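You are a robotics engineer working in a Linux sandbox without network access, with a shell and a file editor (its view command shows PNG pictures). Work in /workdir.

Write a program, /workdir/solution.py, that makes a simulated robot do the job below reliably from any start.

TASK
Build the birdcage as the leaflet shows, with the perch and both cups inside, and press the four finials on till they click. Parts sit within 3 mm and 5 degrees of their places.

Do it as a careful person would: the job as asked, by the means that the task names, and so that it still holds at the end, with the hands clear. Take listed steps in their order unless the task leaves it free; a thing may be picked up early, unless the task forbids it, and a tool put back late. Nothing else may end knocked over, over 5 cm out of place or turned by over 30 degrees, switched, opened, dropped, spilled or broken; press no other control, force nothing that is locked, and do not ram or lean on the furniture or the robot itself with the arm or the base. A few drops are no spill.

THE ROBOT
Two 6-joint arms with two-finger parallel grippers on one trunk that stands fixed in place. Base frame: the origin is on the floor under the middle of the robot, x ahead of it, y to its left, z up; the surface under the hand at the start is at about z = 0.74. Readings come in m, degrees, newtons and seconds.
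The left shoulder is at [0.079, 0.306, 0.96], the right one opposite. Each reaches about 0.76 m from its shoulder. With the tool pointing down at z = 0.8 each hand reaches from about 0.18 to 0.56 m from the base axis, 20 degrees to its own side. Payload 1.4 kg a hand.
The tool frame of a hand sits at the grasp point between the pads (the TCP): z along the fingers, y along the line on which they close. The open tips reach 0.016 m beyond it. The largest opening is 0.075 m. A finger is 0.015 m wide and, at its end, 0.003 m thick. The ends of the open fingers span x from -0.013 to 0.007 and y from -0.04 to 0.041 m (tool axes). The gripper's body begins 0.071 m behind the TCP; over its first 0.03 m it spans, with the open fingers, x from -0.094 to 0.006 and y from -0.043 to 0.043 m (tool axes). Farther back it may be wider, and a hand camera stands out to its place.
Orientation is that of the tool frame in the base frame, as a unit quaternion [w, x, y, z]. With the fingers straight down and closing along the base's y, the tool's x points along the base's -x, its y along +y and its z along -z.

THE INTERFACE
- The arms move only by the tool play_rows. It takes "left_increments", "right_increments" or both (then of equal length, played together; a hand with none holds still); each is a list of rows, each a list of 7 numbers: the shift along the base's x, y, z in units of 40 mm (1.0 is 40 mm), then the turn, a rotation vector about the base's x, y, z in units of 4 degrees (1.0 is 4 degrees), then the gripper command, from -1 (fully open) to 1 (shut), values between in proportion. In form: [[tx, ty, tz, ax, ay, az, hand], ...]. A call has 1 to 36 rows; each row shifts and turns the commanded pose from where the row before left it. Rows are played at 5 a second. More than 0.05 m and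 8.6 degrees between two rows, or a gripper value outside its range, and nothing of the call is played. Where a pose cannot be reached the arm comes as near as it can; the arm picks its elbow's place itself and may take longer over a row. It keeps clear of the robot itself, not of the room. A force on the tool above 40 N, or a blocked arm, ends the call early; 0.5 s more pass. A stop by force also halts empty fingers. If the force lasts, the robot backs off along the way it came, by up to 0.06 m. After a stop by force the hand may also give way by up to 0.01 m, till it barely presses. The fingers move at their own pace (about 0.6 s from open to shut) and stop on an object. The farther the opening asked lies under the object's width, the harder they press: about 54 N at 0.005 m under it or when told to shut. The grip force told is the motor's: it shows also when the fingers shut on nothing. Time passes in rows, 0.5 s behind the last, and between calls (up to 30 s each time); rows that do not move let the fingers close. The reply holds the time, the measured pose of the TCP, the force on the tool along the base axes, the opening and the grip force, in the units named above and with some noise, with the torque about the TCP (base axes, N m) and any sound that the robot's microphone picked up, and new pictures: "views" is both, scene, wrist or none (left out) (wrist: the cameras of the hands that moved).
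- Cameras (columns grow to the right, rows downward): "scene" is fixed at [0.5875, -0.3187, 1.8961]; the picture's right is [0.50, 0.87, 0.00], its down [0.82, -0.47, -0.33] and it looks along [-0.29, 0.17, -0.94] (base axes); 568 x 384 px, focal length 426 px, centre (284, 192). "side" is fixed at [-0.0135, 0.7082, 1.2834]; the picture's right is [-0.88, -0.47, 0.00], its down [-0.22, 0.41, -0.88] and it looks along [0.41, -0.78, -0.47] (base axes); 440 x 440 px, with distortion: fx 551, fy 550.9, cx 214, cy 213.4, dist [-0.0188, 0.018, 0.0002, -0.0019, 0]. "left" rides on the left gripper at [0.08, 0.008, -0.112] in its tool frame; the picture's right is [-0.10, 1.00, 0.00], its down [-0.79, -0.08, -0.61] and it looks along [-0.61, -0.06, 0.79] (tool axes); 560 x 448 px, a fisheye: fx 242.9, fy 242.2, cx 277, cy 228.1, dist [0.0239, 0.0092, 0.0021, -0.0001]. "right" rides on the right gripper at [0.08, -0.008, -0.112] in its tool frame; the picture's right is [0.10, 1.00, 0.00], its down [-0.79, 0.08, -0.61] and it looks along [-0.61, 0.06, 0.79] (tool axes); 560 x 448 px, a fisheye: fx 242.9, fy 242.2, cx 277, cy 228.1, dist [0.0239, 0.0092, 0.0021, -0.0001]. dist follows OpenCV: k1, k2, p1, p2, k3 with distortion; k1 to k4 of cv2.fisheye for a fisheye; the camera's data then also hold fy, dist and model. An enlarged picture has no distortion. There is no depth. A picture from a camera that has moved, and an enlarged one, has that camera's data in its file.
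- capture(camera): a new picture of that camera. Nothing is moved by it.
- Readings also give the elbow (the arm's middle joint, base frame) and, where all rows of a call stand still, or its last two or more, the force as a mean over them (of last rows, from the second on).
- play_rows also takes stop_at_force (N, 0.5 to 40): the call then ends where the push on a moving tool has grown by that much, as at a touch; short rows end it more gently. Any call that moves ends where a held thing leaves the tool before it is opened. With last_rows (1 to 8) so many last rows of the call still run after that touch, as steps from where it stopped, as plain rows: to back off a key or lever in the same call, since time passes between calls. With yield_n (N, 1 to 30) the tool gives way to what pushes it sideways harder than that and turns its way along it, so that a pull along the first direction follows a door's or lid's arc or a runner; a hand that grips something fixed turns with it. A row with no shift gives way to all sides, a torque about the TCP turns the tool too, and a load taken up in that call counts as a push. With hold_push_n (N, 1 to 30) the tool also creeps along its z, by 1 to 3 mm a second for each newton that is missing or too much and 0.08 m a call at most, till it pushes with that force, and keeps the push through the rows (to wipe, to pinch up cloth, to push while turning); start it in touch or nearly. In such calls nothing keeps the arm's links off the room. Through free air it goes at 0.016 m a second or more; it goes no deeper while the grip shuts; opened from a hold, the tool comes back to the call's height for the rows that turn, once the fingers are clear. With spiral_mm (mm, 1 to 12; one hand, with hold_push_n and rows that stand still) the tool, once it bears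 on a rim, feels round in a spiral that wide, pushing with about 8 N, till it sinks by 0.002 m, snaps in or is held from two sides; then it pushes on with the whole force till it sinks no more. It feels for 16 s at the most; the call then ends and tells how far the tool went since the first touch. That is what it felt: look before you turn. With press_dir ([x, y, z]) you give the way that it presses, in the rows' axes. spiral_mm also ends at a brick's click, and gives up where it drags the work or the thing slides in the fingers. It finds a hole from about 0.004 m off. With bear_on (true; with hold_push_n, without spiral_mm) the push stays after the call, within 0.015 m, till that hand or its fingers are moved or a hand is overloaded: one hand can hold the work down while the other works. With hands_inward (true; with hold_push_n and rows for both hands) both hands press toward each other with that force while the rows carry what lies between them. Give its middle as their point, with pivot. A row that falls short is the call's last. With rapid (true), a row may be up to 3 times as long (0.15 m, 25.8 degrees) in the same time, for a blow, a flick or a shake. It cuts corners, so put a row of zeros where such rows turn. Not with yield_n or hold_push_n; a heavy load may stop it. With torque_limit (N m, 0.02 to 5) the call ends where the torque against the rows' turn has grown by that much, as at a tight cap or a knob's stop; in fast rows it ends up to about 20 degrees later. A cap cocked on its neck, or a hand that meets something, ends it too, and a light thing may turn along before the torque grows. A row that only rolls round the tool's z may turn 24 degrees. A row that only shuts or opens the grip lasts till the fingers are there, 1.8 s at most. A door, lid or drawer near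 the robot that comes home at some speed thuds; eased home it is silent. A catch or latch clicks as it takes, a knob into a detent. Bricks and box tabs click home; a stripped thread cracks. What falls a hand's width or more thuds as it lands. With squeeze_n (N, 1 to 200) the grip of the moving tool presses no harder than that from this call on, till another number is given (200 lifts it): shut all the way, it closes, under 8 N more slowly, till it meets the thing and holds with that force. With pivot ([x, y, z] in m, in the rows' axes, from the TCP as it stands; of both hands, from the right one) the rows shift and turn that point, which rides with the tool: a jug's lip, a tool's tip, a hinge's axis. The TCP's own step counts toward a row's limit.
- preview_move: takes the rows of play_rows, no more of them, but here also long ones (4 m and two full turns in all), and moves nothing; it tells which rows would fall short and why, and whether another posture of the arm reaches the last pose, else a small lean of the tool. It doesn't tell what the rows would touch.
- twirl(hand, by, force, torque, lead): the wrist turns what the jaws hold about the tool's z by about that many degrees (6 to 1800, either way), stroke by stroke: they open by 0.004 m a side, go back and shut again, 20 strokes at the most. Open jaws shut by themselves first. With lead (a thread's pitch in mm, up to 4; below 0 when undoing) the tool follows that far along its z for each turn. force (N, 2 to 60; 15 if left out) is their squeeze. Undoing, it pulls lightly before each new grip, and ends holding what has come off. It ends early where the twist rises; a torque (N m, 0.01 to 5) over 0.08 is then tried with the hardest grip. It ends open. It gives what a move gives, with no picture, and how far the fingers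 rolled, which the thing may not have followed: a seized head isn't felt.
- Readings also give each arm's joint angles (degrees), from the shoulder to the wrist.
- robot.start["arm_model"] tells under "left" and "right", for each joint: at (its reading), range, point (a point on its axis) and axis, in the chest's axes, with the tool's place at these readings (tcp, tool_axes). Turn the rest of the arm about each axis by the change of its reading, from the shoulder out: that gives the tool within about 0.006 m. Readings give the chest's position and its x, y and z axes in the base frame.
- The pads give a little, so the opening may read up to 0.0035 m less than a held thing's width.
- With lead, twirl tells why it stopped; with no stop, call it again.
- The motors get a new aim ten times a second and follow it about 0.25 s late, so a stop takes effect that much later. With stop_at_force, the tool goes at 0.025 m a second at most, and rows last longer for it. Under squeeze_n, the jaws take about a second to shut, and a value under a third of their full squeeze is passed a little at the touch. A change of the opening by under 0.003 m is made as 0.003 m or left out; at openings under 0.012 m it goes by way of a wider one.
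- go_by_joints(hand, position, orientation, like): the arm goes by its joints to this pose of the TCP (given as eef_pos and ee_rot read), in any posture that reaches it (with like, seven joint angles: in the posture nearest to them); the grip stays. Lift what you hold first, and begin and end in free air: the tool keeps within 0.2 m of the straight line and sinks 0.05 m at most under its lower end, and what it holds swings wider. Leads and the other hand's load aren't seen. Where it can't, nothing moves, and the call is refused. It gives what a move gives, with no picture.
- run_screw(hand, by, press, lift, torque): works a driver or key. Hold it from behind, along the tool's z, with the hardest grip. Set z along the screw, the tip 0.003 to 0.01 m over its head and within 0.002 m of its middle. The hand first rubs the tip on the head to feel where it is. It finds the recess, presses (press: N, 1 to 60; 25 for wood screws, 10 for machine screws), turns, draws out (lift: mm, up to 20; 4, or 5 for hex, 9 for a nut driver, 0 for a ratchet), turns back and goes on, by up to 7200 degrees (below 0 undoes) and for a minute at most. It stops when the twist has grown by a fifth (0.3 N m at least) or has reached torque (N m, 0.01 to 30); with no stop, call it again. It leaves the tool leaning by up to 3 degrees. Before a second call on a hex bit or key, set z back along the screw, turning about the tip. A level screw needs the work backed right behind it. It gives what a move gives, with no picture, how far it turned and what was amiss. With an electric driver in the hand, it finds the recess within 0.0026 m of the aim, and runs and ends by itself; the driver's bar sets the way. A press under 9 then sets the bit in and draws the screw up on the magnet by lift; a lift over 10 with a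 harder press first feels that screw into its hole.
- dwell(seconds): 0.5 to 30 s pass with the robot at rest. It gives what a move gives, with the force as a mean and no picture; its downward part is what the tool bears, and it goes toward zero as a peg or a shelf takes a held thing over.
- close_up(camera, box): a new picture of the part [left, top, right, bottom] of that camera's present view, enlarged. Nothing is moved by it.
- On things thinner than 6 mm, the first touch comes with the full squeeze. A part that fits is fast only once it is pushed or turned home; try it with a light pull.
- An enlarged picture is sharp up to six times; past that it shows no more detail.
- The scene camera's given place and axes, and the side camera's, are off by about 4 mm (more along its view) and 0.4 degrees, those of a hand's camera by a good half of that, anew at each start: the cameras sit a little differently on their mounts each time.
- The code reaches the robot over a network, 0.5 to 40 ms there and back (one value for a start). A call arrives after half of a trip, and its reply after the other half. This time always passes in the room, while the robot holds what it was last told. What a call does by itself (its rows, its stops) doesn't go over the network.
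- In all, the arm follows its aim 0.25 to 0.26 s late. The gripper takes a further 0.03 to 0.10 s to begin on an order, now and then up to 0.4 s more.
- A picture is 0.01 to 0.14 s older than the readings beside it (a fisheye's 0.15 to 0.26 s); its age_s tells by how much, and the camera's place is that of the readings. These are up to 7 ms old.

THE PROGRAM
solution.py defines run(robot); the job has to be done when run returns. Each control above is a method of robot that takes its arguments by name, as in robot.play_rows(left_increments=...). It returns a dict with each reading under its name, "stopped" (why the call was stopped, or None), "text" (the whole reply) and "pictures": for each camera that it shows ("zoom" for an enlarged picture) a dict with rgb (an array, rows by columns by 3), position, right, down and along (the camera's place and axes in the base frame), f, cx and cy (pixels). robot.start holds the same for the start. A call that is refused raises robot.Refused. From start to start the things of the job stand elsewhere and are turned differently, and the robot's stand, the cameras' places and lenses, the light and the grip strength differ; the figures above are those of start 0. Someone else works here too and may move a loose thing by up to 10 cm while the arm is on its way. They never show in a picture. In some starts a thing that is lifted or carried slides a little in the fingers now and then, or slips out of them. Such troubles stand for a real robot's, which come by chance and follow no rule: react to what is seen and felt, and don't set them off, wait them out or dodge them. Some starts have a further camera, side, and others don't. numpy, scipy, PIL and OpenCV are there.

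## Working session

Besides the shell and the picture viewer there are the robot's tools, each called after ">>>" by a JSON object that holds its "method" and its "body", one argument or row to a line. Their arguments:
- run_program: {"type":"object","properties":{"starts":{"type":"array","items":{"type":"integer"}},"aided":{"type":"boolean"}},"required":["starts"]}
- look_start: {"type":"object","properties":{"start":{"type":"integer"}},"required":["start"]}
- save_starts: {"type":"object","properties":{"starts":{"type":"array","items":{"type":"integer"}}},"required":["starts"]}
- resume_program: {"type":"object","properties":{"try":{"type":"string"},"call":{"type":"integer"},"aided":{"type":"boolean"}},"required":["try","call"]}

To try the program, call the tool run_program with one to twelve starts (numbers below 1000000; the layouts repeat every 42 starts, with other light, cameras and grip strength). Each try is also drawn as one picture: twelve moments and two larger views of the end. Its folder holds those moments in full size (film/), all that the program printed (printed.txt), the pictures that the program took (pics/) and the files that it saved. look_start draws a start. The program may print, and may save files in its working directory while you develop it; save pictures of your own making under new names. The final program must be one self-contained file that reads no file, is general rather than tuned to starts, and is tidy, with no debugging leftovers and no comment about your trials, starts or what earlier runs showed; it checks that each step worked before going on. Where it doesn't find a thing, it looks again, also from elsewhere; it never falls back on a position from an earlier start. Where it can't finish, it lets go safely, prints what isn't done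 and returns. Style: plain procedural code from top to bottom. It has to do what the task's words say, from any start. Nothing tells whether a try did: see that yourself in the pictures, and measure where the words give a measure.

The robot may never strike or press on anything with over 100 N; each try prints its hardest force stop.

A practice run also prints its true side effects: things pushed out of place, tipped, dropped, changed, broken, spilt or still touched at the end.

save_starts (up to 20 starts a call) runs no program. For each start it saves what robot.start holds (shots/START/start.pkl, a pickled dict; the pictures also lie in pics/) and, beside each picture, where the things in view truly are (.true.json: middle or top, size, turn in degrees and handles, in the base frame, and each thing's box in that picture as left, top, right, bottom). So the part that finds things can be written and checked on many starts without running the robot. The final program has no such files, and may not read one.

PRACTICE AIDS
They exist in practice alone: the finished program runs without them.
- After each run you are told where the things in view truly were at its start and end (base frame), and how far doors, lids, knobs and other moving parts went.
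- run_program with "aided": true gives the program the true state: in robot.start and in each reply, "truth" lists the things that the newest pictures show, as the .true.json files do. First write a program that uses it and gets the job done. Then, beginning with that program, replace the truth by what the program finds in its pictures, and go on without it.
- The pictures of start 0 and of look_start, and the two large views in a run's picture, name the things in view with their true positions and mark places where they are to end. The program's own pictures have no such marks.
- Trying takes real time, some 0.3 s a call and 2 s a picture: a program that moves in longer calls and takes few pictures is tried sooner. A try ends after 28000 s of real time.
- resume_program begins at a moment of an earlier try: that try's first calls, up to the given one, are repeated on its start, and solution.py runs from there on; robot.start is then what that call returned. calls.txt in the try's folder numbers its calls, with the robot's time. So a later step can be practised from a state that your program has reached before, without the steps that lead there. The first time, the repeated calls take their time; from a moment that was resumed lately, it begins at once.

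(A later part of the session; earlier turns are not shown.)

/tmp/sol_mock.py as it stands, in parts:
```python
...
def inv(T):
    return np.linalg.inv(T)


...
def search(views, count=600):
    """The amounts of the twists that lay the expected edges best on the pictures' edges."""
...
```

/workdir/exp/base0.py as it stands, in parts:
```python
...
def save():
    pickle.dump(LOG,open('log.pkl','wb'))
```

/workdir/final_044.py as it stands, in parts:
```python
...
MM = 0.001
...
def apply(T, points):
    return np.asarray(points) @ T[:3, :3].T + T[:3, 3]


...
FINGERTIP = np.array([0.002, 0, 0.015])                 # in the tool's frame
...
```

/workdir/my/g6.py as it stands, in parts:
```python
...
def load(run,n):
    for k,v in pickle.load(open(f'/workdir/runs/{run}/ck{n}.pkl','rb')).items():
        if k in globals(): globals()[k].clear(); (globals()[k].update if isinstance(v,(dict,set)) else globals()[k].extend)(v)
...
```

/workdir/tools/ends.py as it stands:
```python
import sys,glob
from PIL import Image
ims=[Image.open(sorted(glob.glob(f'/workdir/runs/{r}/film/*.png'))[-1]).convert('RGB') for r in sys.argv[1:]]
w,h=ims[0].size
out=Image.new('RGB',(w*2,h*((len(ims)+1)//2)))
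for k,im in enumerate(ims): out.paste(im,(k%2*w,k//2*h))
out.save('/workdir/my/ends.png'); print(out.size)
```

View /workdir/runs/044_start164/film.png

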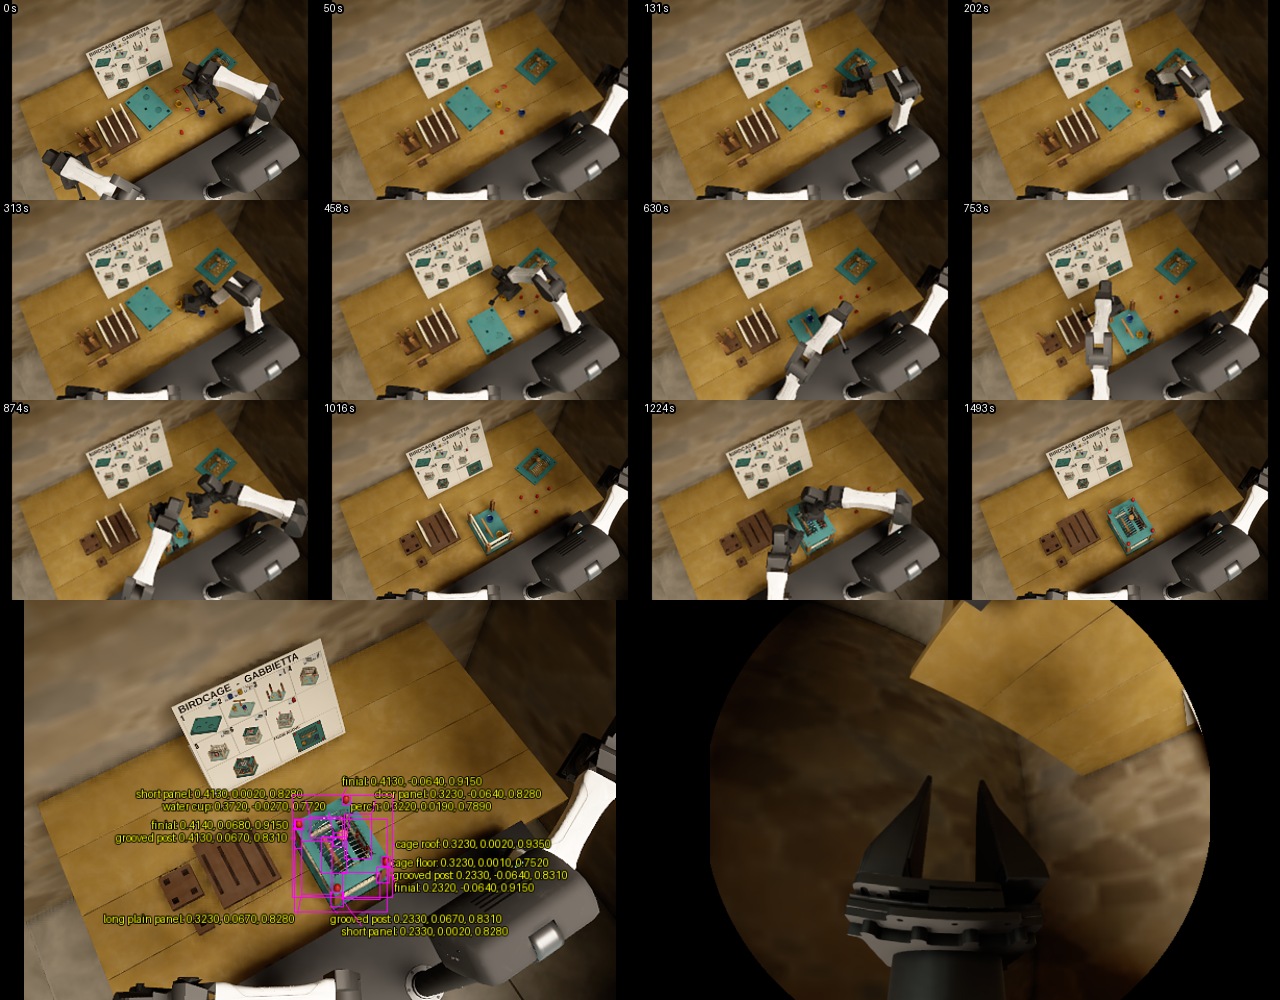

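```bash
cd /workdir && cat > tools/seq.py <<'EOF'
import sys,glob,json,re,numpy as np
run=sys.argv[1]; a=int(sys.argv[2]) if len(sys.argv)>2 else 0; b=int(sys.argv[3]) if len(sys.argv)>3 else 99999
rows=[]
for f in glob.glob(f'/workdir/runs/{run}/pics/*.json'):
    m=re.search(r'/(\d+)_(\w+)\.json',f)
    if m and m[2]!='zoom' and a<=int(m[1])<=b: rows.append((int(m[1]),m[2],f))
out=[]
for n,c,f in sorted(rows):
    if c in('left','right'):
        d=json.load(open(f)); s=1 if c=='left' else -1
        R=np.array([d['right'],d['down'],d['along']]).T
        M=np.array([[-0.10*s,1,0],[-0.79,-0.08*s,-0.61],[-0.61,-0.06*s,0.79]]).T
        p=np.array(d['position'])-R@np.linalg.inv(M)@[0.08,0.008*s,-0.112]
        out.append(f"{n}{c[0].upper()}({p[0]*100:.0f},{p[1]*100:.0f},{p[2]*100:.0f})")
    else: out.append(f'\n{n}S')
print(' '.join(out))
EOF
python3 tools/seq.py 044_start164
```

```text
0L(26,46,96) 0R(30,-15,100) 
0S 
0S 
4S 19R(39,1,86) 22R(38,-52,97) 25R(40,7,92) 32L(43,8,88) 37L(29,44,101) 40L(44,32,97) 43L(49,8,89) 47R(29,-5,81) 49R(29,-5,81) 53R(29,-5,78) 65R(40,-25,79) 70R(40,-25,78) 74R(51,-20,80) 
77S 87R(42,-19,81) 89R(42,-19,81) 92R(42,-19,78) 101R(33,-28,79) 110R(33,-28,78) 113R(33,-28,80) 115R(33,-28,80) 119R(33,-28,78) 126R(37,-32,79) 133R(37,-32,78) 136R(37,-32,81) 138R(37,-32,81) 141R(37,-32,78) 152R(36,-33,79) 159R(36,-33,79) 165R(50,-15,80) 167R(50,-15,80) 170R(50,-15,77) 182R(53,-22,79) 190R(53,-21,78) 193R(53,-22,80) 195R(53,-22,80) 198R(53,-22,78) 207R(29,-28,79) 212R(29,-28,79) 215R(29,-29,80) 217R(29,-29,80) 221R(29,-29,77) 230R(29,-27,79) 236R(29,-27,79) 241R(38,-14,80) 243R(38,-14,80) 246R(38,-15,77) 253R(38,-14,80) 255R(38,-14,80) 258R(38,-15,77) 263R(38,-14,80) 265R(38,-14,80) 269R(38,-14,78) 281R(37,-41,79) 289R(37,-41,78) 292R(37,-40,81) 294R(37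,-40,81) 297R(37,-40,78) 309R(36,-42,78) 315R(36,-41,79) 321R(43,-11,81) 324R(42,-11,79) 333R(45,-16,80) 340R(45,-16,79) 
344S 355L(50,1,82) 357L(50,1,79) 366L(32,-2,80) 373L(32,-2,80) 378R(45,-16,82) 381R(45,-16,79) 390R(28,-3,82) 402R(27,-3,79) 403R(27,-3,79) 412R(28,-3,81) 414R(33,-20,82) 417R(32,-20,79) 427R(37,-3,82) 437R(37,-3,79) 438R(37,-3,79) 442R(37,-3,79) 451R(37,-3,81) 
454S 456L(35,38,86) 458L(35,38,83) 467L(32,2,85) 477L(32,2,83) 478L(32,2,83) 491L(32,2,84) 
496S 498L(44,37,92) 500L(44,37,89) 507L(23,-6,91) 518L(23,-5,89) 519L(23,-5,89) 531L(23,-6,90) 
535S 539L(44,42,92) 541L(44,42,89) 548L(41,-6,91) 558L(42,-6,88) 559L(42,-6,88) 572L(41,-6,90) 
576S 580L(49,37,92) 582L(49,37,89) 589L(41,7,91) 599L(40,8,88) 600L(40,8,88) 613L(41,7,90) 
617S 621L(49,42,92) 623L(49,42,89) 630L(23,7,91) 643L(23,8,89) 644L(23,8,89) 659L(23,7,90) 
663S 665L(45,22,90) 667L(46,22,88) 675R(29,-9,101) 676L(32,7,104) 678R(29,-9,101) 680L(32,7,103) 692R(29,-9,101) 694L(32,7,100) 696R(29,-9,101) 698L(32,7,100) 703R(29,-9,101) 705L(32,7,99) 716R(29,-9,101) 
722S 724L(45,26,90) 726L(45,26,88) 735R(16,-13,106) 736L(24,1,104) 738R(16,-13,106) 740L(23,2,104) 751R(16,-13,106) 753L(24,2,100) 755R(16,-13,106) 757L(24,2,100) 763R(16,-13,106) 765L(23,2,99) 776R(16,-13,107) 
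781S 783L(46,30,90) 785L(46,31,88) 793R(27,-6,101) 794L(42,1,105) 796R(28,-6,101) 798L(41,2,103) 809R(28,-6,101) 811L(41,2,100) 813R(28,-6,101) 815L(41,2,100) 821R(28,-6,101) 823L(42,2,99) 835R(28,-6,101) 
840S 842L(46,17,90) 844L(46,17,88) 853R(39,-17,97) 854L(33,-6,104) 856R(39,-17,97) 858L(32,-6,104) 869R(39,-17,97) 871L(32,-6,100) 873R(39,-17,97) 875L(32,-6,100) 880R(39,-17,97) 882L(32,-6,99) 895R(39,-17,97) 900R(53,-43,86) 902R(53,-44,83) 913R(32,-1,101) 914L(25,13,104) 916L(25,13,104) 922L(25,13,104) 924L(25,13,104) 928L(25,13,104) 930L(25,13,104) 935L(25,13,104) 937L(25,13,104) 942L(25,13,104) 949L(25,13,104) 954L(25,13,104) 959R(40,-24,80) 961R(41,-24,80) 964R(40,-25,78) 975R(24,-7,96) 988R(24,-7,93) 989R(24,-7,93) 1003R(24,-6,95) 1007R(37,-32,80) 1009R(37,-32,80) 1012R(36,-33,77) 1021R(24,6,96) 1032R(25,7,93) 1033R(25,7,93) 1049R(24,7,95) 1053R(29,-29,81) 1055R(29,-29,81) 1058R(29,-27,78) 1067R(42,-7,96) 1077R(41,-6,93) 1078R(41,-6,93) 1083R(42,-6,93) 1097R(42,-7,94) 1101R(36,-41,80) 1103R(36,-41,80) 1106R(37,-42,77) 1116R(42,6,96) 1127R(42,7,93) 1128R(42,7,93) 1133R(42,7,93) 1148R(42,6,94)
```

```bash
cd /workdir && cat > tools/pm.py <<'EOF'
import sys,glob
from PIL import Image, ImageDraw
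run=sys.argv[1]; ims=[]
for n in sys.argv[2:]:
    f=sorted(glob.glob(f'/workdir/runs/{run}/pics/{int(n):03d}_*.png'))[0]
    im=Image.open(f).convert('RGB'); im.thumbnail((480,400)); ImageDraw.Draw(im).text((4,4),n,fill=(0,255,255)); ims.append(im)
out=Image.new('RGB',(480*3,400*((len(ims)+2)//3)))
for k,im in enumerate(ims): out.paste(im,(k%3*480,k//3*400))
out.save('/workdir/my/a.png')
EOF
python3 tools/pm.py 044_start164 241 246 247 253 258 259 263 269 270
```

```text
(no output)
```

View /workdir/my/a.png

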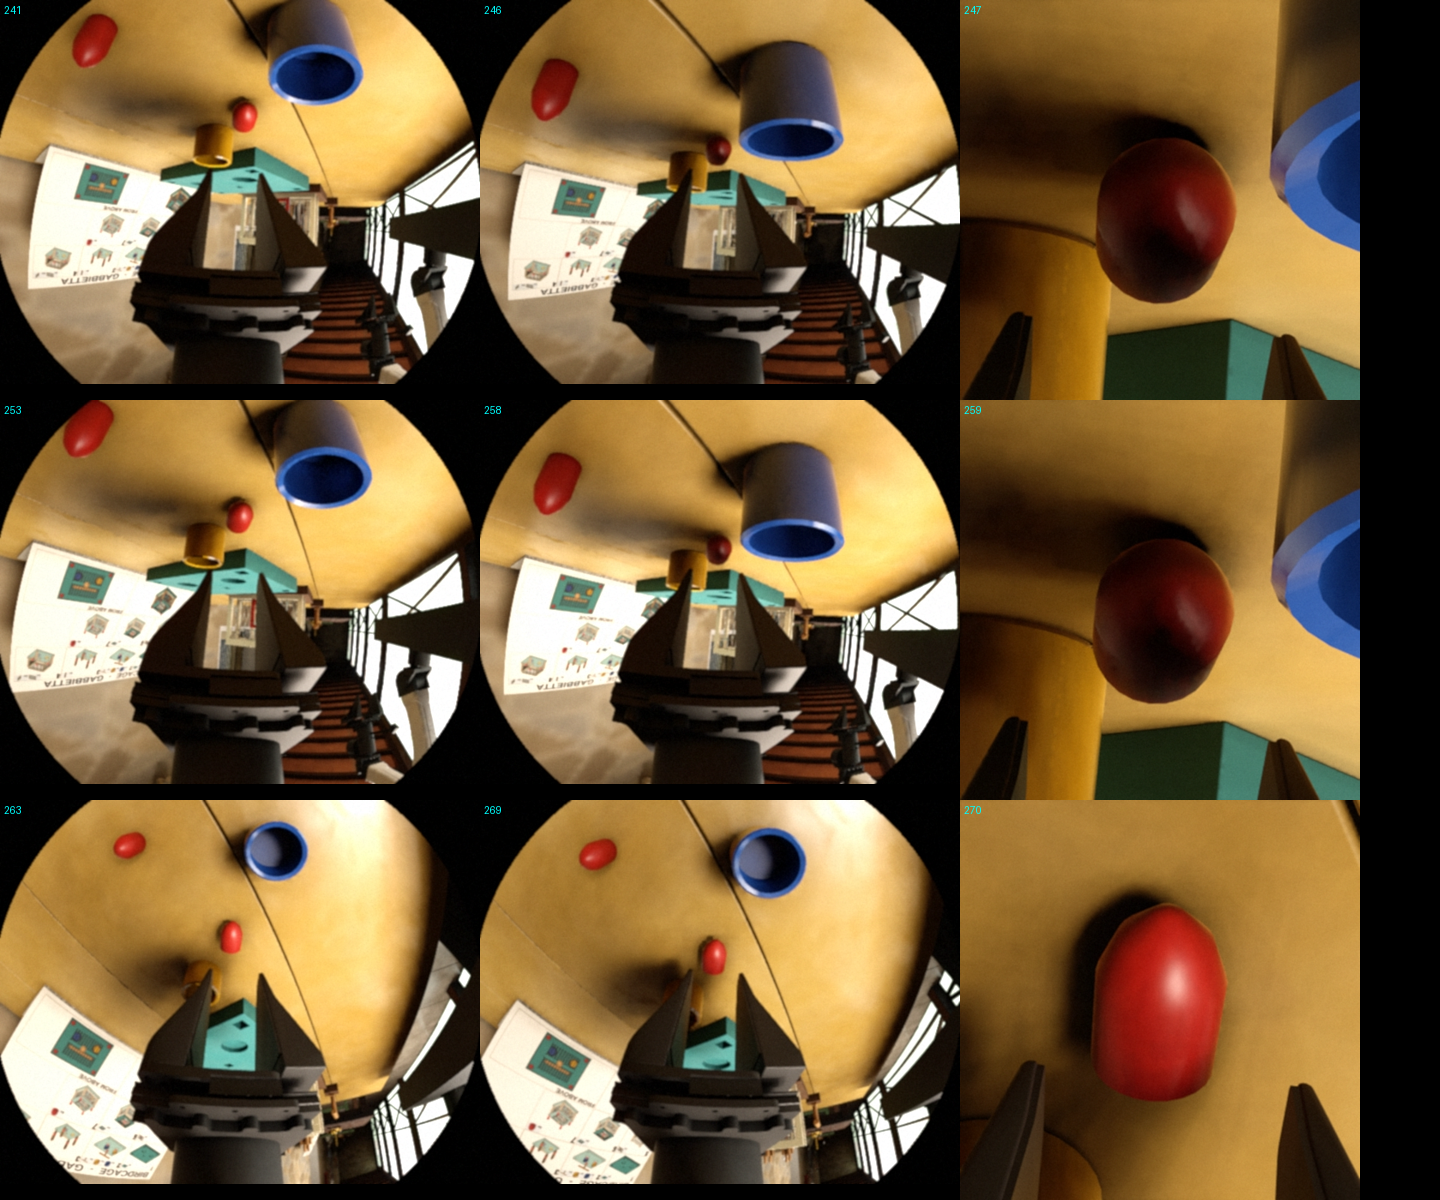

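```bash
cd /workdir && cat > my/x1.py <<'EOF'
import json,glob,re,sys
exec(open('/workdir/final_044.py').read())
np.set_printoptions(precision=3,suppress=True)
def tool(f,s):
    d=json.load(open(f))
    R=np.array([d['right'],d['down'],d['along']]).T
    M=np.array([[-0.10*s,.995,0],[-0.79,-0.08*s,-0.61],[-0.61,-0.06*s,0.79]]).T
    T=np.eye(4); T[:3,:3]=R@np.linalg.inv(M); T[:3,3]=np.array(d['position'])-T[:3,:3]@[0.08,0.008*s,-0.112]
    return T,np.array(d['position'])
if __name__=='__main__':
  for n in (221,236,246,258,269,417,1058):
    T,p=tool(glob.glob(f'runs/044_start164/pics/{n:03d}_right.json')[0],-1)
    print(n,'tcp',T[:3,3],'tip',apply(T,FINGERTIP),'cam',p,'ball',apply(T,np.array([78,-8,-118])*MM),'tilt',np.degrees(np.arctan2(-T[2,0],-T[2,2])).round(1))
  # lowest camera places in all recent runs
  rows=[]
  for f in glob.glob('runs/04[234]_*/pics/*_[lr]*.json'):
    T,p=tool(f,1 if 'left' in f else -1); rows.append((round(p[2]-apply(T,FINGERTIP)[2],3),round(p[2],3),round(float(np.degrees(np.arctan2(-T[2,0],-T[2,2])))),f[5:]))
  for r in [r for r in sorted(rows) if r[1]<0.79][:30]: print(r)
EOF
python3 my/x1.py | sed 's/np.float64//g'
```

```text
221 tcp [ 0.29  -0.288  0.774] tip [ 0.287 -0.283  0.76 ] cam [ 0.265 -0.259  0.906] ball [ 0.267 -0.262  0.911] tilt -19.0
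236 tcp [ 0.288 -0.273  0.793] tip [ 0.293 -0.282  0.783] cam [ 0.21  -0.159  0.799] ball [ 0.208 -0.156  0.804] tilt 52.1
246 tcp [ 0.379 -0.146  0.774] tip [ 0.384 -0.138  0.761] cam [ 0.315 -0.265  0.799] ball [ 0.313 -0.268  0.805] tilt 43.9
258 tcp [ 0.379 -0.145  0.774] tip [ 0.384 -0.138  0.762] cam [ 0.315 -0.265  0.799] ball [ 0.313 -0.267  0.805] tilt 44.2
269 tcp [ 0.381 -0.141  0.777] tip [ 0.381 -0.14   0.762] cam [ 0.338 -0.227  0.876] ball [ 0.338 -0.226  0.882] tilt 8.7
417 tcp [ 0.318 -0.198  0.787] tip [ 0.318 -0.199  0.771] cam [ 0.283 -0.103  0.881] ball [ 0.283 -0.104  0.887] tilt 11.5
1058 tcp [ 0.289 -0.275  0.775] tip [ 0.29  -0.278  0.761] cam [ 0.22  -0.183  0.852] ball [ 0.22  -0.183  0.858] tilt 20.7
((0.017), (0.788), 52, '043_start157/pics/126_right.json')
((0.018), (0.785), 52, '044_start164/pics/297_right.json')
((0.019), (0.787), 51, '043_start162/pics/052_right.json')
((0.02), (0.789), 51, '043_start152/pics/091_right.json')
((0.025), (0.786), 49, '044_start164/pics/170_right.json')
```

```bash
cd /workdir; md5sum solution.py
```

```text
92ab1827d72da84d46e4e8fd0c6e3b7b  solution.py
```

>>> {"method": "run_program", "body": {
  "starts": [167,168,169,170]
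}}

```text
start 167: the program ran to its end; ended at 1362 s after 982 calls; force stops 0; side effects: none; picture: runs/045_start167/film.png
truly, at the start (base frame, m): cage floor middle [0.373, -0.141, 0.752], turned -93.0 degrees; grooved post middle [0.387, 0.271, 0.829], turned -90.0 degrees; grooved post middle [0.443, 0.271, 0.829], turned -90.0 degrees; grooved post middle [0.387, 0.219, 0.829], turned -90.0 degrees; grooved post middle [0.443, 0.219, 0.829], turned -90.0 degrees; perch middle [0.3, 0.235, 0.787], turned -90.0 degrees; seed cup middle [0.463, -0.338, 0.756], turned 103.0 degrees; water cup middle [0.225, -0.156, 0.756], turned 139.0 degrees; short panel middle [0.405, 0.159, 0.81], turned 0.0 degrees; short panel middle [0.405, 0.113, 0.81], turned 0.0 degrees; long plain panel middle [0.405, 0.067, 0.81], turned 0.0 degrees; door panel middle [0.405, 0.021, 0.81], turned 0.0 degrees; cage roof middle [0.35, -0.519, 0.78], turned -152.0 degrees; finial middle [0.537, -0.193, 0.749], turned 36.0 degrees; finial middle [0.368, -0.367, 0.749], turned 79.0 degrees; finial middle [0.522, -0.034, 0.749], turned -105.0 degrees
truly, at the end (base frame, m): cage floor middle [0.323, -0.097, 0.752], turned -1.0 degrees; grooved post middle [0.414, -0.034, 0.831], turned 179.0 degrees; grooved post middle [0.412, -0.164, 0.831], turned 89.0 degrees; grooved post middle [0.234, -0.03, 0.831], turned -91.0 degrees; grooved post middle [0.232, -0.161, 0.831], turned -1.0 degrees; perch middle [0.323, -0.079, 0.789], turned -1.0 degrees; seed cup middle [0.272, -0.125, 0.772], turned 134.0 degrees; water cup middle [0.372, -0.126, 0.772], turned 123.0 degrees; short panel middle [0.233, -0.096, 0.828], turned -91.0 degrees; short panel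 middle [0.413, -0.099, 0.828], turned 89.0 degrees; long plain panel middle [0.325, -0.032, 0.828], turned -1.0 degrees; door panel middle [0.322, -0.162, 0.828], turned -1.0 degrees; cage roof middle [0.323, -0.098, 0.935], turned -1.0 degrees; finial middle [0.412, -0.164, 0.915], turned 156.0 degrees; finial middle [0.234, -0.03, 0.915], turned -72.0 degrees; finial middle [0.231, -0.161, 0.915], turned 11.0 degrees

start 168: the program ran to its end; ended at 1398 s after 1014 calls; force stops 0; side effects: none; picture: runs/045_start168/film.png
truly, at the start (base frame, m): cage floor middle [0.375, -0.081, 0.752], turned -94.0 degrees; grooved post middle [0.387, 0.321, 0.829], turned -90.0 degrees; grooved post middle [0.443, 0.321, 0.829], turned -90.0 degrees; grooved post middle [0.387, 0.269, 0.829], turned -90.0 degrees; grooved post middle [0.443, 0.269, 0.829], turned -90.0 degrees; perch middle [0.3, 0.285, 0.787], turned -90.0 degrees; seed cup middle [0.319, -0.301, 0.756], turned 80.0 degrees; water cup middle [0.399, -0.358, 0.756], turned 116.0 degrees; short panel middle [0.405, 0.209, 0.81], turned 0.0 degrees; short panel middle [0.405, 0.163, 0.81], turned 0.0 degrees; long plain panel middle [0.405, 0.117, 0.81], turned 0.0 degrees; door panel middle [0.405, 0.071, 0.81], turned 0.0 degrees; cage roof middle [0.396, -0.565, 0.78], turned -132.0 degrees; finial middle [0.478, -0.261, 0.749], turned 177.0 degrees; finial middle [0.25, -0.095, 0.749], turned 70.0 degrees; finial middle [0.417, -0.287, 0.749], turned -1.0 degrees
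truly, at the end (base frame, m): cage floor middle [0.317, -0.056, 0.752], turned 0.0 degrees; grooved post middle [0.408, 0.009, 0.831], turned 180.0 degrees; grooved post middle [0.408, -0.121, 0.831], turned 90.0 degrees; grooved post middle [0.228, -0.121, 0.831], turned 0.0 degrees; grooved post middle [0.227, 0.009, 0.831], turned -90.0 degrees; perch middle [0.318, -0.038, 0.789], turned 180.0 degrees; seed cup middle [0.268, -0.084, 0.772], turned 124.0 degrees; water cup middle [0.367, -0.084, 0.772], turned 160.0 degrees; short panel middle [0.228, -0.055, 0.828], turned -90.0 degrees; short panel middle [0.408, -0.055, 0.828], turned -90.0 degrees; long plain panel middle [0.317, 0.009, 0.828], turned 0.0 degrees; door panel middle [0.318, -0.121, 0.828], turned 0.0 degrees; cage roof middle [0.317, -0.056, 0.935], turned 0.0 degrees; finial middle [0.227, 0.009, 0.915], turned -149.0 degrees; finial middle [0.408, -0.121, 0.915], turned -168.0 degrees; finial middle [0.228, -0.121, 0.915], turned -129.0 degrees

start 169: the program ran to its end; ended at 1339 s after 951 calls; force stops 0; side effects: none; picture: runs/045_start169/film.png
truly, at the start (base frame, m): cage floor middle [0.443, -0.057, 0.752], turned 53.0 degrees; grooved post middle [0.387, 0.371, 0.829], turned -90.0 degrees; grooved post middle [0.443, 0.371, 0.829], turned -90.0 degrees; grooved post middle [0.387, 0.319, 0.829], turned -90.0 degrees; grooved post middle [0.443, 0.319, 0.829], turned -90.0 degrees; perch middle [0.3, 0.335, 0.787], turned -90.0 degrees; seed cup middle [0.246, -0.209, 0.756], turned 92.0 degrees; water cup middle [0.458, -0.286, 0.756], turned -42.0 degrees; short panel middle [0.405, 0.259, 0.81], turned 0.0 degrees; short panel middle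 [0.405, 0.213, 0.81], turned 0.0 degrees; long plain panel middle [0.405, 0.167, 0.81], turned 0.0 degrees; door panel middle [0.405, 0.121, 0.81], turned 0.0 degrees; cage roof middle [0.478, -0.464, 0.78], turned -160.0 degrees; finial middle [0.37, -0.304, 0.749], turned 87.0 degrees; finial middle [0.367, -0.222, 0.749], turned 95.0 degrees; finial middle [0.228, -0.04, 0.749], turned 15.0 degrees
truly, at the end (base frame, m): cage floor middle [0.323, 0.009, 0.752], turned -1.0 degrees; grooved post middle [0.413, -0.057, 0.831], turned 89.0 degrees; grooved post middle [0.234, 0.075, 0.831], turned -91.0 degrees; grooved post middle [0.233, -0.055, 0.831], turned 0.0 degrees; grooved post middle [0.415, 0.073, 0.831], turned 179.0 degrees; perch middle [0.323, 0.026, 0.789], turned 180.0 degrees; seed cup middle [0.273, -0.019, 0.772], turned 92.0 degrees; water cup middle [0.373, -0.02, 0.772], turned 125.0 degrees; short panel middle [0.234, 0.01, 0.828], turned -91.0 degrees; short panel middle [0.414, 0.008, 0.828], turned -91.0 degrees; long plain panel middle [0.325, 0.074, 0.828], turned -1.0 degrees; door panel middle [0.324, -0.056, 0.828], turned -1.0 degrees; cage roof middle [0.324, 0.009, 0.935], turned 179.0 degrees; finial middle [0.232, -0.056, 0.915], turned -52.0 degrees; finial middle [0.234, 0.075, 0.915], turned -62.0 degrees; finial middle [0.415, 0.073, 0.915], turned 154.0 degrees

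start 170: the program ran to its end; ended at 1359 s after 976 calls; force stops 0; side effects: none; picture: runs/045_start170/film.png
truly, at the start (base frame, m): cage floor middle [0.533, 0.015, 0.752], turned -158.0 degrees; grooved post middle [0.487, 0.421, 0.829], turned -90.0 degrees; grooved post middle [0.543, 0.421, 0.829], turned -90.0 degrees; grooved post middle [0.487, 0.369, 0.829], turned -90.0 degrees; grooved post middle [0.543, 0.369, 0.829], turned -90.0 degrees; perch middle [0.4, 0.385, 0.787], turned -90.0 degrees; seed cup middle [0.567, -0.174, 0.756], turned -155.0 degrees; water cup middle [0.295, -0.091, 0.756], turned -116.0 degrees; short panel middle [0.505, 0.309, 0.81], turned 0.0 degrees; short panel middle [0.505, 0.263, 0.81], turned 0.0 degrees; long plain panel middle [0.505, 0.217, 0.81], turned 0.0 degrees; door panel middle [0.505, 0.171, 0.81], turned 0.0 degrees; cage roof middle [0.376, -0.412, 0.78], turned 72.0 degrees; finial middle [0.37, -0.117, 0.749], turned -55.0 degrees; finial middle [0.444, -0.261, 0.749], turned -94.0 degrees; finial middle [0.505, -0.24, 0.749], turned -146.0 degrees
truly, at the end (base frame, m): cage floor middle [0.323, 0.06, 0.752], turned 0.0 degrees; grooved post middle [0.414, -0.004, 0.831], turned 90.0 degrees; grooved post middle [0.233, 0.125, 0.831], turned -90.0 degrees; grooved post middle [0.233, -0.005, 0.831], turned 0.0 degrees; grooved post middle [0.414, 0.126, 0.831], turned -180.0 degrees; perch middle [0.323, 0.079, 0.789], turned -180.0 degrees; seed cup middle [0.273, 0.033, 0.772], turned -65.0 degrees; water cup middle [0.373, 0.032, 0.772], turned -131.0 degrees; short panel middle [0.233, 0.061, 0.828], turned -90.0 degrees; short panel middle [0.414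, 0.062, 0.828], turned -90.0 degrees; long plain panel middle [0.324, 0.126, 0.828], turned 0.0 degrees; door panel middle [0.324, -0.004, 0.828], turned 0.0 degrees; cage roof middle [0.324, 0.061, 0.935], turned -180.0 degrees; finial middle [0.414, 0.127, 0.915], turned 2.0 degrees; finial middle [0.233, -0.005, 0.915], turned -44.0 degrees; finial middle [0.414, -0.004, 0.915], turned -87.0 degrees
```

```bash
cd /workdir && md5sum solution.py final_044.py && python3 tools/ends.py 045_start167 045_start168 045_start169 045_start170; wc -c runs/045_*/printed.txt
```

```text
92ab1827d72da84d46e4e8fd0c6e3b7b  solution.py
92ab1827d72da84d46e4e8fd0c6e3b7b  final_044.py
(1280, 800)
0 runs/045_start167/printed.txt
0 runs/045_start168/printed.txt
0 runs/045_start169/printed.txt
0 runs/045_start170/printed.txt
0 total
```

View /workdir/my/ends.png

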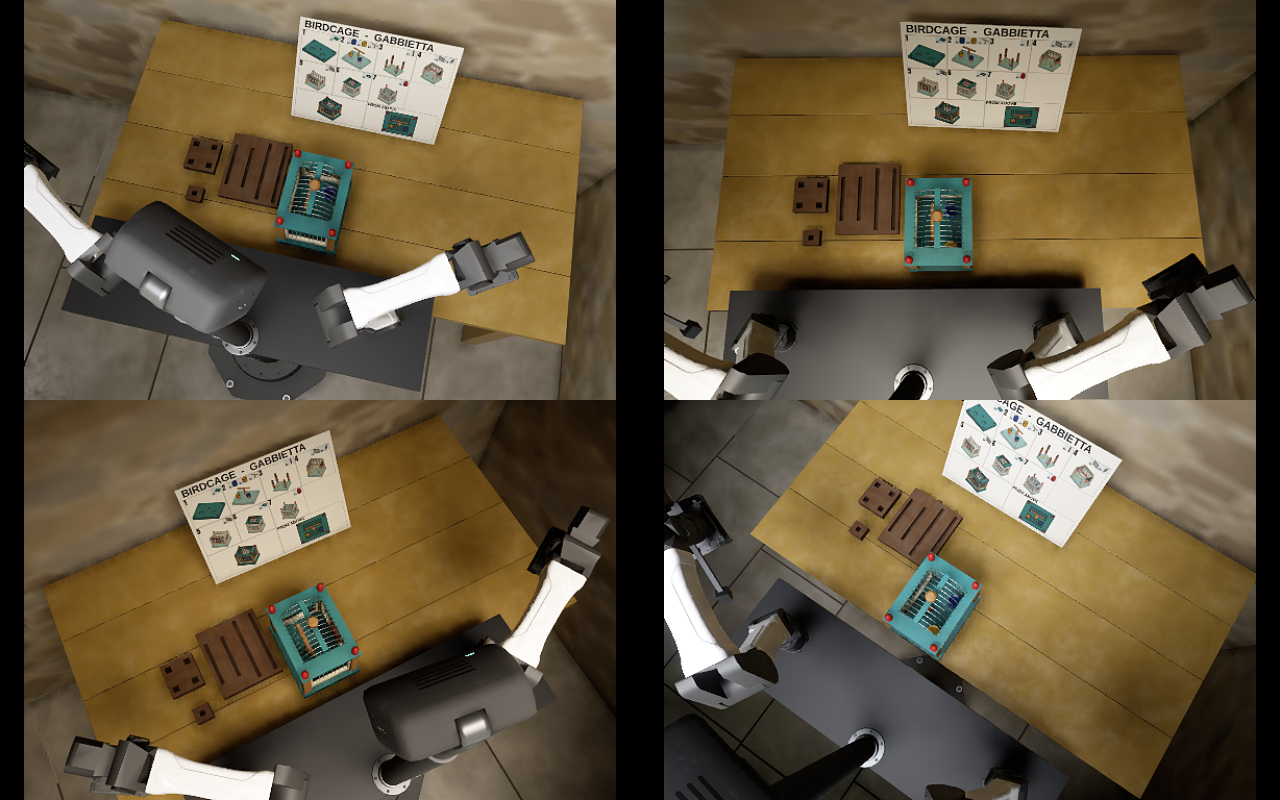

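>>> {"method": "run_program", "body": {
  "starts": [171,172,173,174]
}}

```text
start 171: the program ran to its end; ended at 1300 s after 1014 calls; force stops 0; side effects: none; picture: runs/046_start171/film.png
truly, at the start (base frame, m): cage floor middle [0.442, -0.138, 0.752], turned -4.0 degrees; grooved post middle [0.487, 0.271, 0.829], turned -90.0 degrees; grooved post middle [0.543, 0.271, 0.829], turned -90.0 degrees; grooved post middle [0.487, 0.219, 0.829], turned -90.0 degrees; grooved post middle [0.543, 0.219, 0.829], turned -90.0 degrees; perch middle [0.4, 0.235, 0.787], turned -90.0 degrees; seed cup middle [0.267, -0.178, 0.756], turned 152.0 degrees; water cup middle [0.622, -0.092, 0.756], turned -94.0 degrees; short panel middle [0.505, 0.159, 0.81], turned 0.0 degrees; short panel middle [0.505, 0.113, 0.81], turned 0.0 degrees; long plain panel middle [0.505, 0.067, 0.81], turned 0.0 degrees; door panel middle [0.505, 0.021, 0.81], turned 0.0 degrees; cage roof middle [0.469, -0.605, 0.78], turned 37.0 degrees; finial middle [0.638, -0.173, 0.749], turned -7.0 degrees; finial middle [0.457, -0.363, 0.749], turned -3.0 degrees; finial middle [0.387, -0.323, 0.749], turned 136.0 degrees
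truly, at the end (base frame, m): cage floor middle [0.306, 0.086, 0.752], turned -89.0 degrees; grooved post middle [0.371, -0.003, 0.831], turned 91.0 degrees; grooved post middle [0.24, 0.176, 0.831], turned -89.0 degrees; grooved post middle [0.241, -0.005, 0.831], turned 0.0 degrees; grooved post middle [0.37, 0.177, 0.831], turned -179.0 degrees; perch middle [0.324, 0.087, 0.789], turned -89.0 degrees; seed cup middle [0.277, 0.136, 0.772], turned 107.0 degrees; water cup middle [0.279, 0.035, 0.772], turned -19.0 degrees; short panel middle [0.304, 0.176, 0.828], turned 0.0 degrees; short panel middle [0.306, -0.004, 0.828], turned 0.0 degrees; long plain panel middle [0.371, 0.086, 0.828], turned -89.0 degrees; door panel middle [0.241, 0.085, 0.828], turned -89.0 degrees; cage roof middle [0.305, 0.086, 0.934], turned 91.0 degrees; finial middle [0.37, 0.177, 0.915], turned -174.0 degrees; finial middle [0.371, -0.003, 0.915], turned -108.0 degrees; finial middle [0.24, 0.175, 0.915], turned 108.0 degrees

start 172: the program ran to its end; ended at 483 s after 337 calls; force stops 1, the hardest at 47 N; side effects: none; picture: runs/046_start172/film.png
truly, at the start (base frame, m): cage floor middle [0.423, -0.155, 0.752], turned 10.0 degrees; grooved post middle [0.437, 0.271, 0.829], turned -90.0 degrees; grooved post middle [0.493, 0.271, 0.829], turned -90.0 degrees; grooved post middle [0.437, 0.219, 0.829], turned -90.0 degrees; grooved post middle [0.493, 0.219, 0.829], turned -90.0 degrees; perch middle [0.35, 0.235, 0.787], turned -90.0 degrees; seed cup middle [0.218, -0.148, 0.756], turned 140.0 degrees; water cup middle [0.582, -0.21, 0.756], turned -164.0 degrees; short panel middle [0.455, 0.159, 0.81], turned 0.0 degrees; short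 panel middle [0.455, 0.113, 0.81], turned 0.0 degrees; long plain panel middle [0.455, 0.067, 0.81], turned 0.0 degrees; door panel middle [0.455, 0.021, 0.81], turned 0.0 degrees; cage roof middle [0.515, -0.573, 0.78], turned 24.0 degrees; finial middle [0.434, -0.303, 0.749], turned 12.0 degrees; finial middle [0.318, -0.401, 0.749], turned 169.0 degrees; finial middle [0.297, -0.314, 0.749], turned 77.0 degrees
truly, at the end (base frame, m): cage floor middle [0.318, -0.097, 0.752], turned 0.0 degrees; grooved post middle [0.437, 0.271, 0.829], turned -86.0 degrees; grooved post middle [0.493, 0.271, 0.829], turned -90.0 degrees; grooved post middle [0.437, 0.219, 0.829], turned -90.0 degrees; grooved post middle [0.493, 0.219, 0.829], turned -90.0 degrees; perch middle [0.318, -0.078, 0.789], turned 0.0 degrees; seed cup middle [0.268, -0.124, 0.772], turned -117.0 degrees; water cup middle [0.369, -0.125, 0.772], turned -74.0 degrees; short panel middle [0.455, 0.159, 0.81], turned 0.0 degrees; short panel middle [0.455, 0.113, 0.81], turned 0.0 degrees; long plain panel middle [0.455, 0.067, 0.81], turned 0.0 degrees; door panel middle [0.455, 0.021, 0.81], turned 0.0 degrees; cage roof middle [0.515, -0.573, 0.78], turned 24.0 degrees; finial middle [0.436, -0.319, 0.752], turned -121.0 degrees; finial middle [0.282, -0.398, 0.752], turned -106.0 degrees; finial middle [0.318, -0.316, 0.752], turned -122.0 degrees
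Given up: out of reach: post 1, post 2, post 3, post 4. Not fitted: post 1, post 2, post 3, post 4, long panel, short panel 1, short panel 2, door panel, roof, finial 1, finial 2, finial 3, finial 4

start 173: the program ran to its end; ended at 1411 s after 1086 calls; force stops 0; side effects: none; picture: runs/046_start173/film.png
truly, at the start (base frame, m): cage floor middle [0.489, -0.178, 0.752], turned 170.0 degrees; grooved post middle [0.437, 0.321, 0.829], turned -90.0 degrees; grooved post middle [0.493, 0.321, 0.829], turned -90.0 degrees; grooved post middle [0.437, 0.269, 0.829], turned -90.0 degrees; grooved post middle [0.493, 0.269, 0.829], turned -90.0 degrees; perch middle [0.35, 0.285, 0.787], turned -90.0 degrees; seed cup middle [0.454, -0.338, 0.756], turned -85.0 degrees; water cup middle [0.323, -0.087, 0.756], turned -3.0 degrees; short panel middle [0.455, 0.209, 0.81], turned 0.0 degrees; short panel middle [0.455, 0.163, 0.81], turned 0.0 degrees; long plain panel middle [0.455, 0.117, 0.81], turned 0.0 degrees; door panel middle [0.455, 0.071, 0.81], turned 0.0 degrees; cage roof middle [0.411, -0.567, 0.78], turned -178.0 degrees; finial middle [0.266, -0.167, 0.749], turned 113.0 degrees; finial middle [0.328, -0.252, 0.749], turned 158.0 degrees; finial middle [0.497, 0.018, 0.749], turned -30.0 degrees
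truly, at the end (base frame, m): cage floor middle [0.328, -0.059, 0.752], turned 0.0 degrees; grooved post middle [0.418, -0.125, 0.831], turned 90.0 degrees; grooved post middle [0.238, 0.006, 0.831], turned -90.0 degrees; grooved post middle [0.238, -0.124, 0.831], turned 0.0 degrees; grooved post middle [0.418, 0.005, 0.831], turned 180.0 degrees; perch middle [0.328, -0.042, 0.789], turned 180.0 degrees; seed cup middle [0.278, -0.088, 0.772], turned 65.0 degrees; water cup middle [0.377, -0.088, 0.772], turned -4.0 degrees; short panel middle [0.418, -0.06, 0.828], turned -90.0 degrees; short panel middle [0.238, -0.059, 0.828], turned -90.0 degrees; long plain panel middle [0.329, 0.006, 0.828], turned 0.0 degrees; door panel middle [0.329, -0.125, 0.828], turned 0.0 degrees; cage roof middle [0.328, -0.059, 0.935], turned 180.0 degrees; finial middle [0.418, 0.005, 0.915], turned -16.0 degrees; finial middle [0.238, -0.124, 0.915], turned 18.0 degrees; finial middle [0.238, 0.006, 0.915], turned 103.0 degrees

start 174: the program ran to its end; ended at 1368 s after 1019 calls; force stops 0; side effects: none; picture: runs/046_start174/film.png
truly, at the start (base frame, m): cage floor middle [0.289, 0.069, 0.752], turned -176.0 degrees; grooved post middle [0.387, 0.471, 0.829], turned -90.0 degrees; grooved post middle [0.443, 0.471, 0.829], turned -90.0 degrees; grooved post middle [0.387, 0.419, 0.829], turned -90.0 degrees; grooved post middle [0.443, 0.419, 0.829], turned -90.0 degrees; perch middle [0.3, 0.435, 0.787], turned -90.0 degrees; seed cup middle [0.489, -0.004, 0.756], turned 20.0 degrees; water cup middle [0.295, -0.089, 0.756], turned 154.0 degrees; short panel middle [0.405, 0.359, 0.81], turned 0.0 degrees; short panel middle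 [0.405, 0.313, 0.81], turned 0.0 degrees; long plain panel middle [0.405, 0.267, 0.81], turned 0.0 degrees; door panel middle [0.405, 0.221, 0.81], turned 0.0 degrees; cage roof middle [0.46, -0.313, 0.78], turned -176.0 degrees; finial middle [0.46, -0.088, 0.749], turned 24.0 degrees; finial middle [0.356, -0.165, 0.749], turned -163.0 degrees; finial middle [0.411, -0.064, 0.749], turned 63.0 degrees
truly, at the end (base frame, m): cage floor middle [0.302, 0.066, 0.752], turned -90.0 degrees; grooved post middle [0.368, 0.157, 0.831], turned -180.0 degrees; grooved post middle [0.238, 0.157, 0.831], turned -90.0 degrees; grooved post middle [0.368, -0.023, 0.831], turned 90.0 degrees; grooved post middle [0.237, -0.024, 0.831], turned 0.0 degrees; perch middle [0.321, 0.066, 0.789], turned 90.0 degrees; seed cup middle [0.275, 0.117, 0.772], turned 140.0 degrees; water cup middle [0.274, 0.016, 0.772], turned -134.0 degrees; short panel middle [0.302, -0.024, 0.828], turned 0.0 degrees; short panel middle [0.303, 0.157, 0.828], turned 0.0 degrees; long plain panel middle [0.368, 0.067, 0.828], turned -90.0 degrees; door panel middle [0.238, 0.067, 0.828], turned -90.0 degrees; cage roof middle [0.303, 0.067, 0.935], turned -90.0 degrees; finial middle [0.368, -0.023, 0.915], turned -73.0 degrees; finial middle [0.237, -0.024, 0.915], turned 136.0 degrees; finial middle [0.368, 0.158, 0.915], turned -72.0 degrees
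```

```bash
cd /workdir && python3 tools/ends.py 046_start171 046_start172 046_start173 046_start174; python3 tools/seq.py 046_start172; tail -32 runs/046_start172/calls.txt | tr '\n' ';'
```

```text
(1280, 800)
0L(30,38,96) 0R(34,-38,96) 
0S 
0S 
4S 19R(39,-22,88) 22R(52,-50,92) 24R(25,-11,93) 28L(27,-7,93) 31L(33,32,101) 33L(40,20,102) 36L(35,-16,88) 40R(29,-31,80) 42R(29,-31,80) 46R(29,-31,78) 58R(32,-32,79) 66R(31,-32,79) 72R(44,-30,80) 74R(44,-30,80) 77R(43,-30,77) 90R(43,-32,80) 98R(43,-32,79) 103R(57,-35,81) 105R(57,-35,81) 108R(57,-35,78) 119R(51,-35,79) 124R(52,-35,78) 128R(33,-40,81) 130R(33,-40,81) 133R(32,-40,78) 140R(28,-40,79) 148R(28,-40,79) 152R(28,-39,80) 154R(28,-39,80) 157R(28,-39,78) 166R(27,-41,79) 171R(28,-40,79) 177R(22,-15,82) 180R(21,-14,79) 189R(24,-23,80) 198R(24,-23,80) 
202S 211R(42,-18,82) 213R(43,-18,79) 221R(31,-12,80) 228R(32,-12,80) 231R(23,-23,82) 234R(24,-23,79) 243R(27,-12,82) 261R(26,-12,79) 262R(26,-12,79) 270R(26,-12,82) 274R(58,-21,82) 277R(58,-21,79) 287R(37,-13,82) 298R(37,-12,79) 299R(37,-12,79) 310R(37,-12,81) 
312S 316L(35,23,86) 318L(35,24,83) 327L(32,-8,85) 337L(31,-8,82) 338L(31,-8,82) 342L(31,-8,82) 354L(32,-8,84) 
358S 360L(43,26,92) 362L(43,27,89)
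306 403.7 s close_up;307 406.2 s play_rows;308 407.2 s play_rows;309 407.2 s capture;310 407.2 s close_up;311 409.8 s play_rows;312 410.7 s play_rows;313 411.6 s play_rows;314 412.5 s play_rows;315 413.4 s play_rows;316 414.3 s play_rows;317 415.7 s play_rows;318 416.6 s play_rows;319 418.1 s play_rows;320 418.1 s capture;321 425.9 s play_rows;322 430.8 s play_rows;323 431.9 s play_rows;324 431.9 s capture;325 436.1 s play_rows;326 436.1 s capture;327 438.1 s play_rows;328 438.1 s capture;329 439.7 s play_rows;330 440.6 s play_rows;331 442.1 s play_rows;332 443.4 s play_rows;333 444.3 s play_rows;334 445.8 s play_rows;335 476.9 s play_rows;336 481.2 s play_rows;337 482.6 s play_rows;
```

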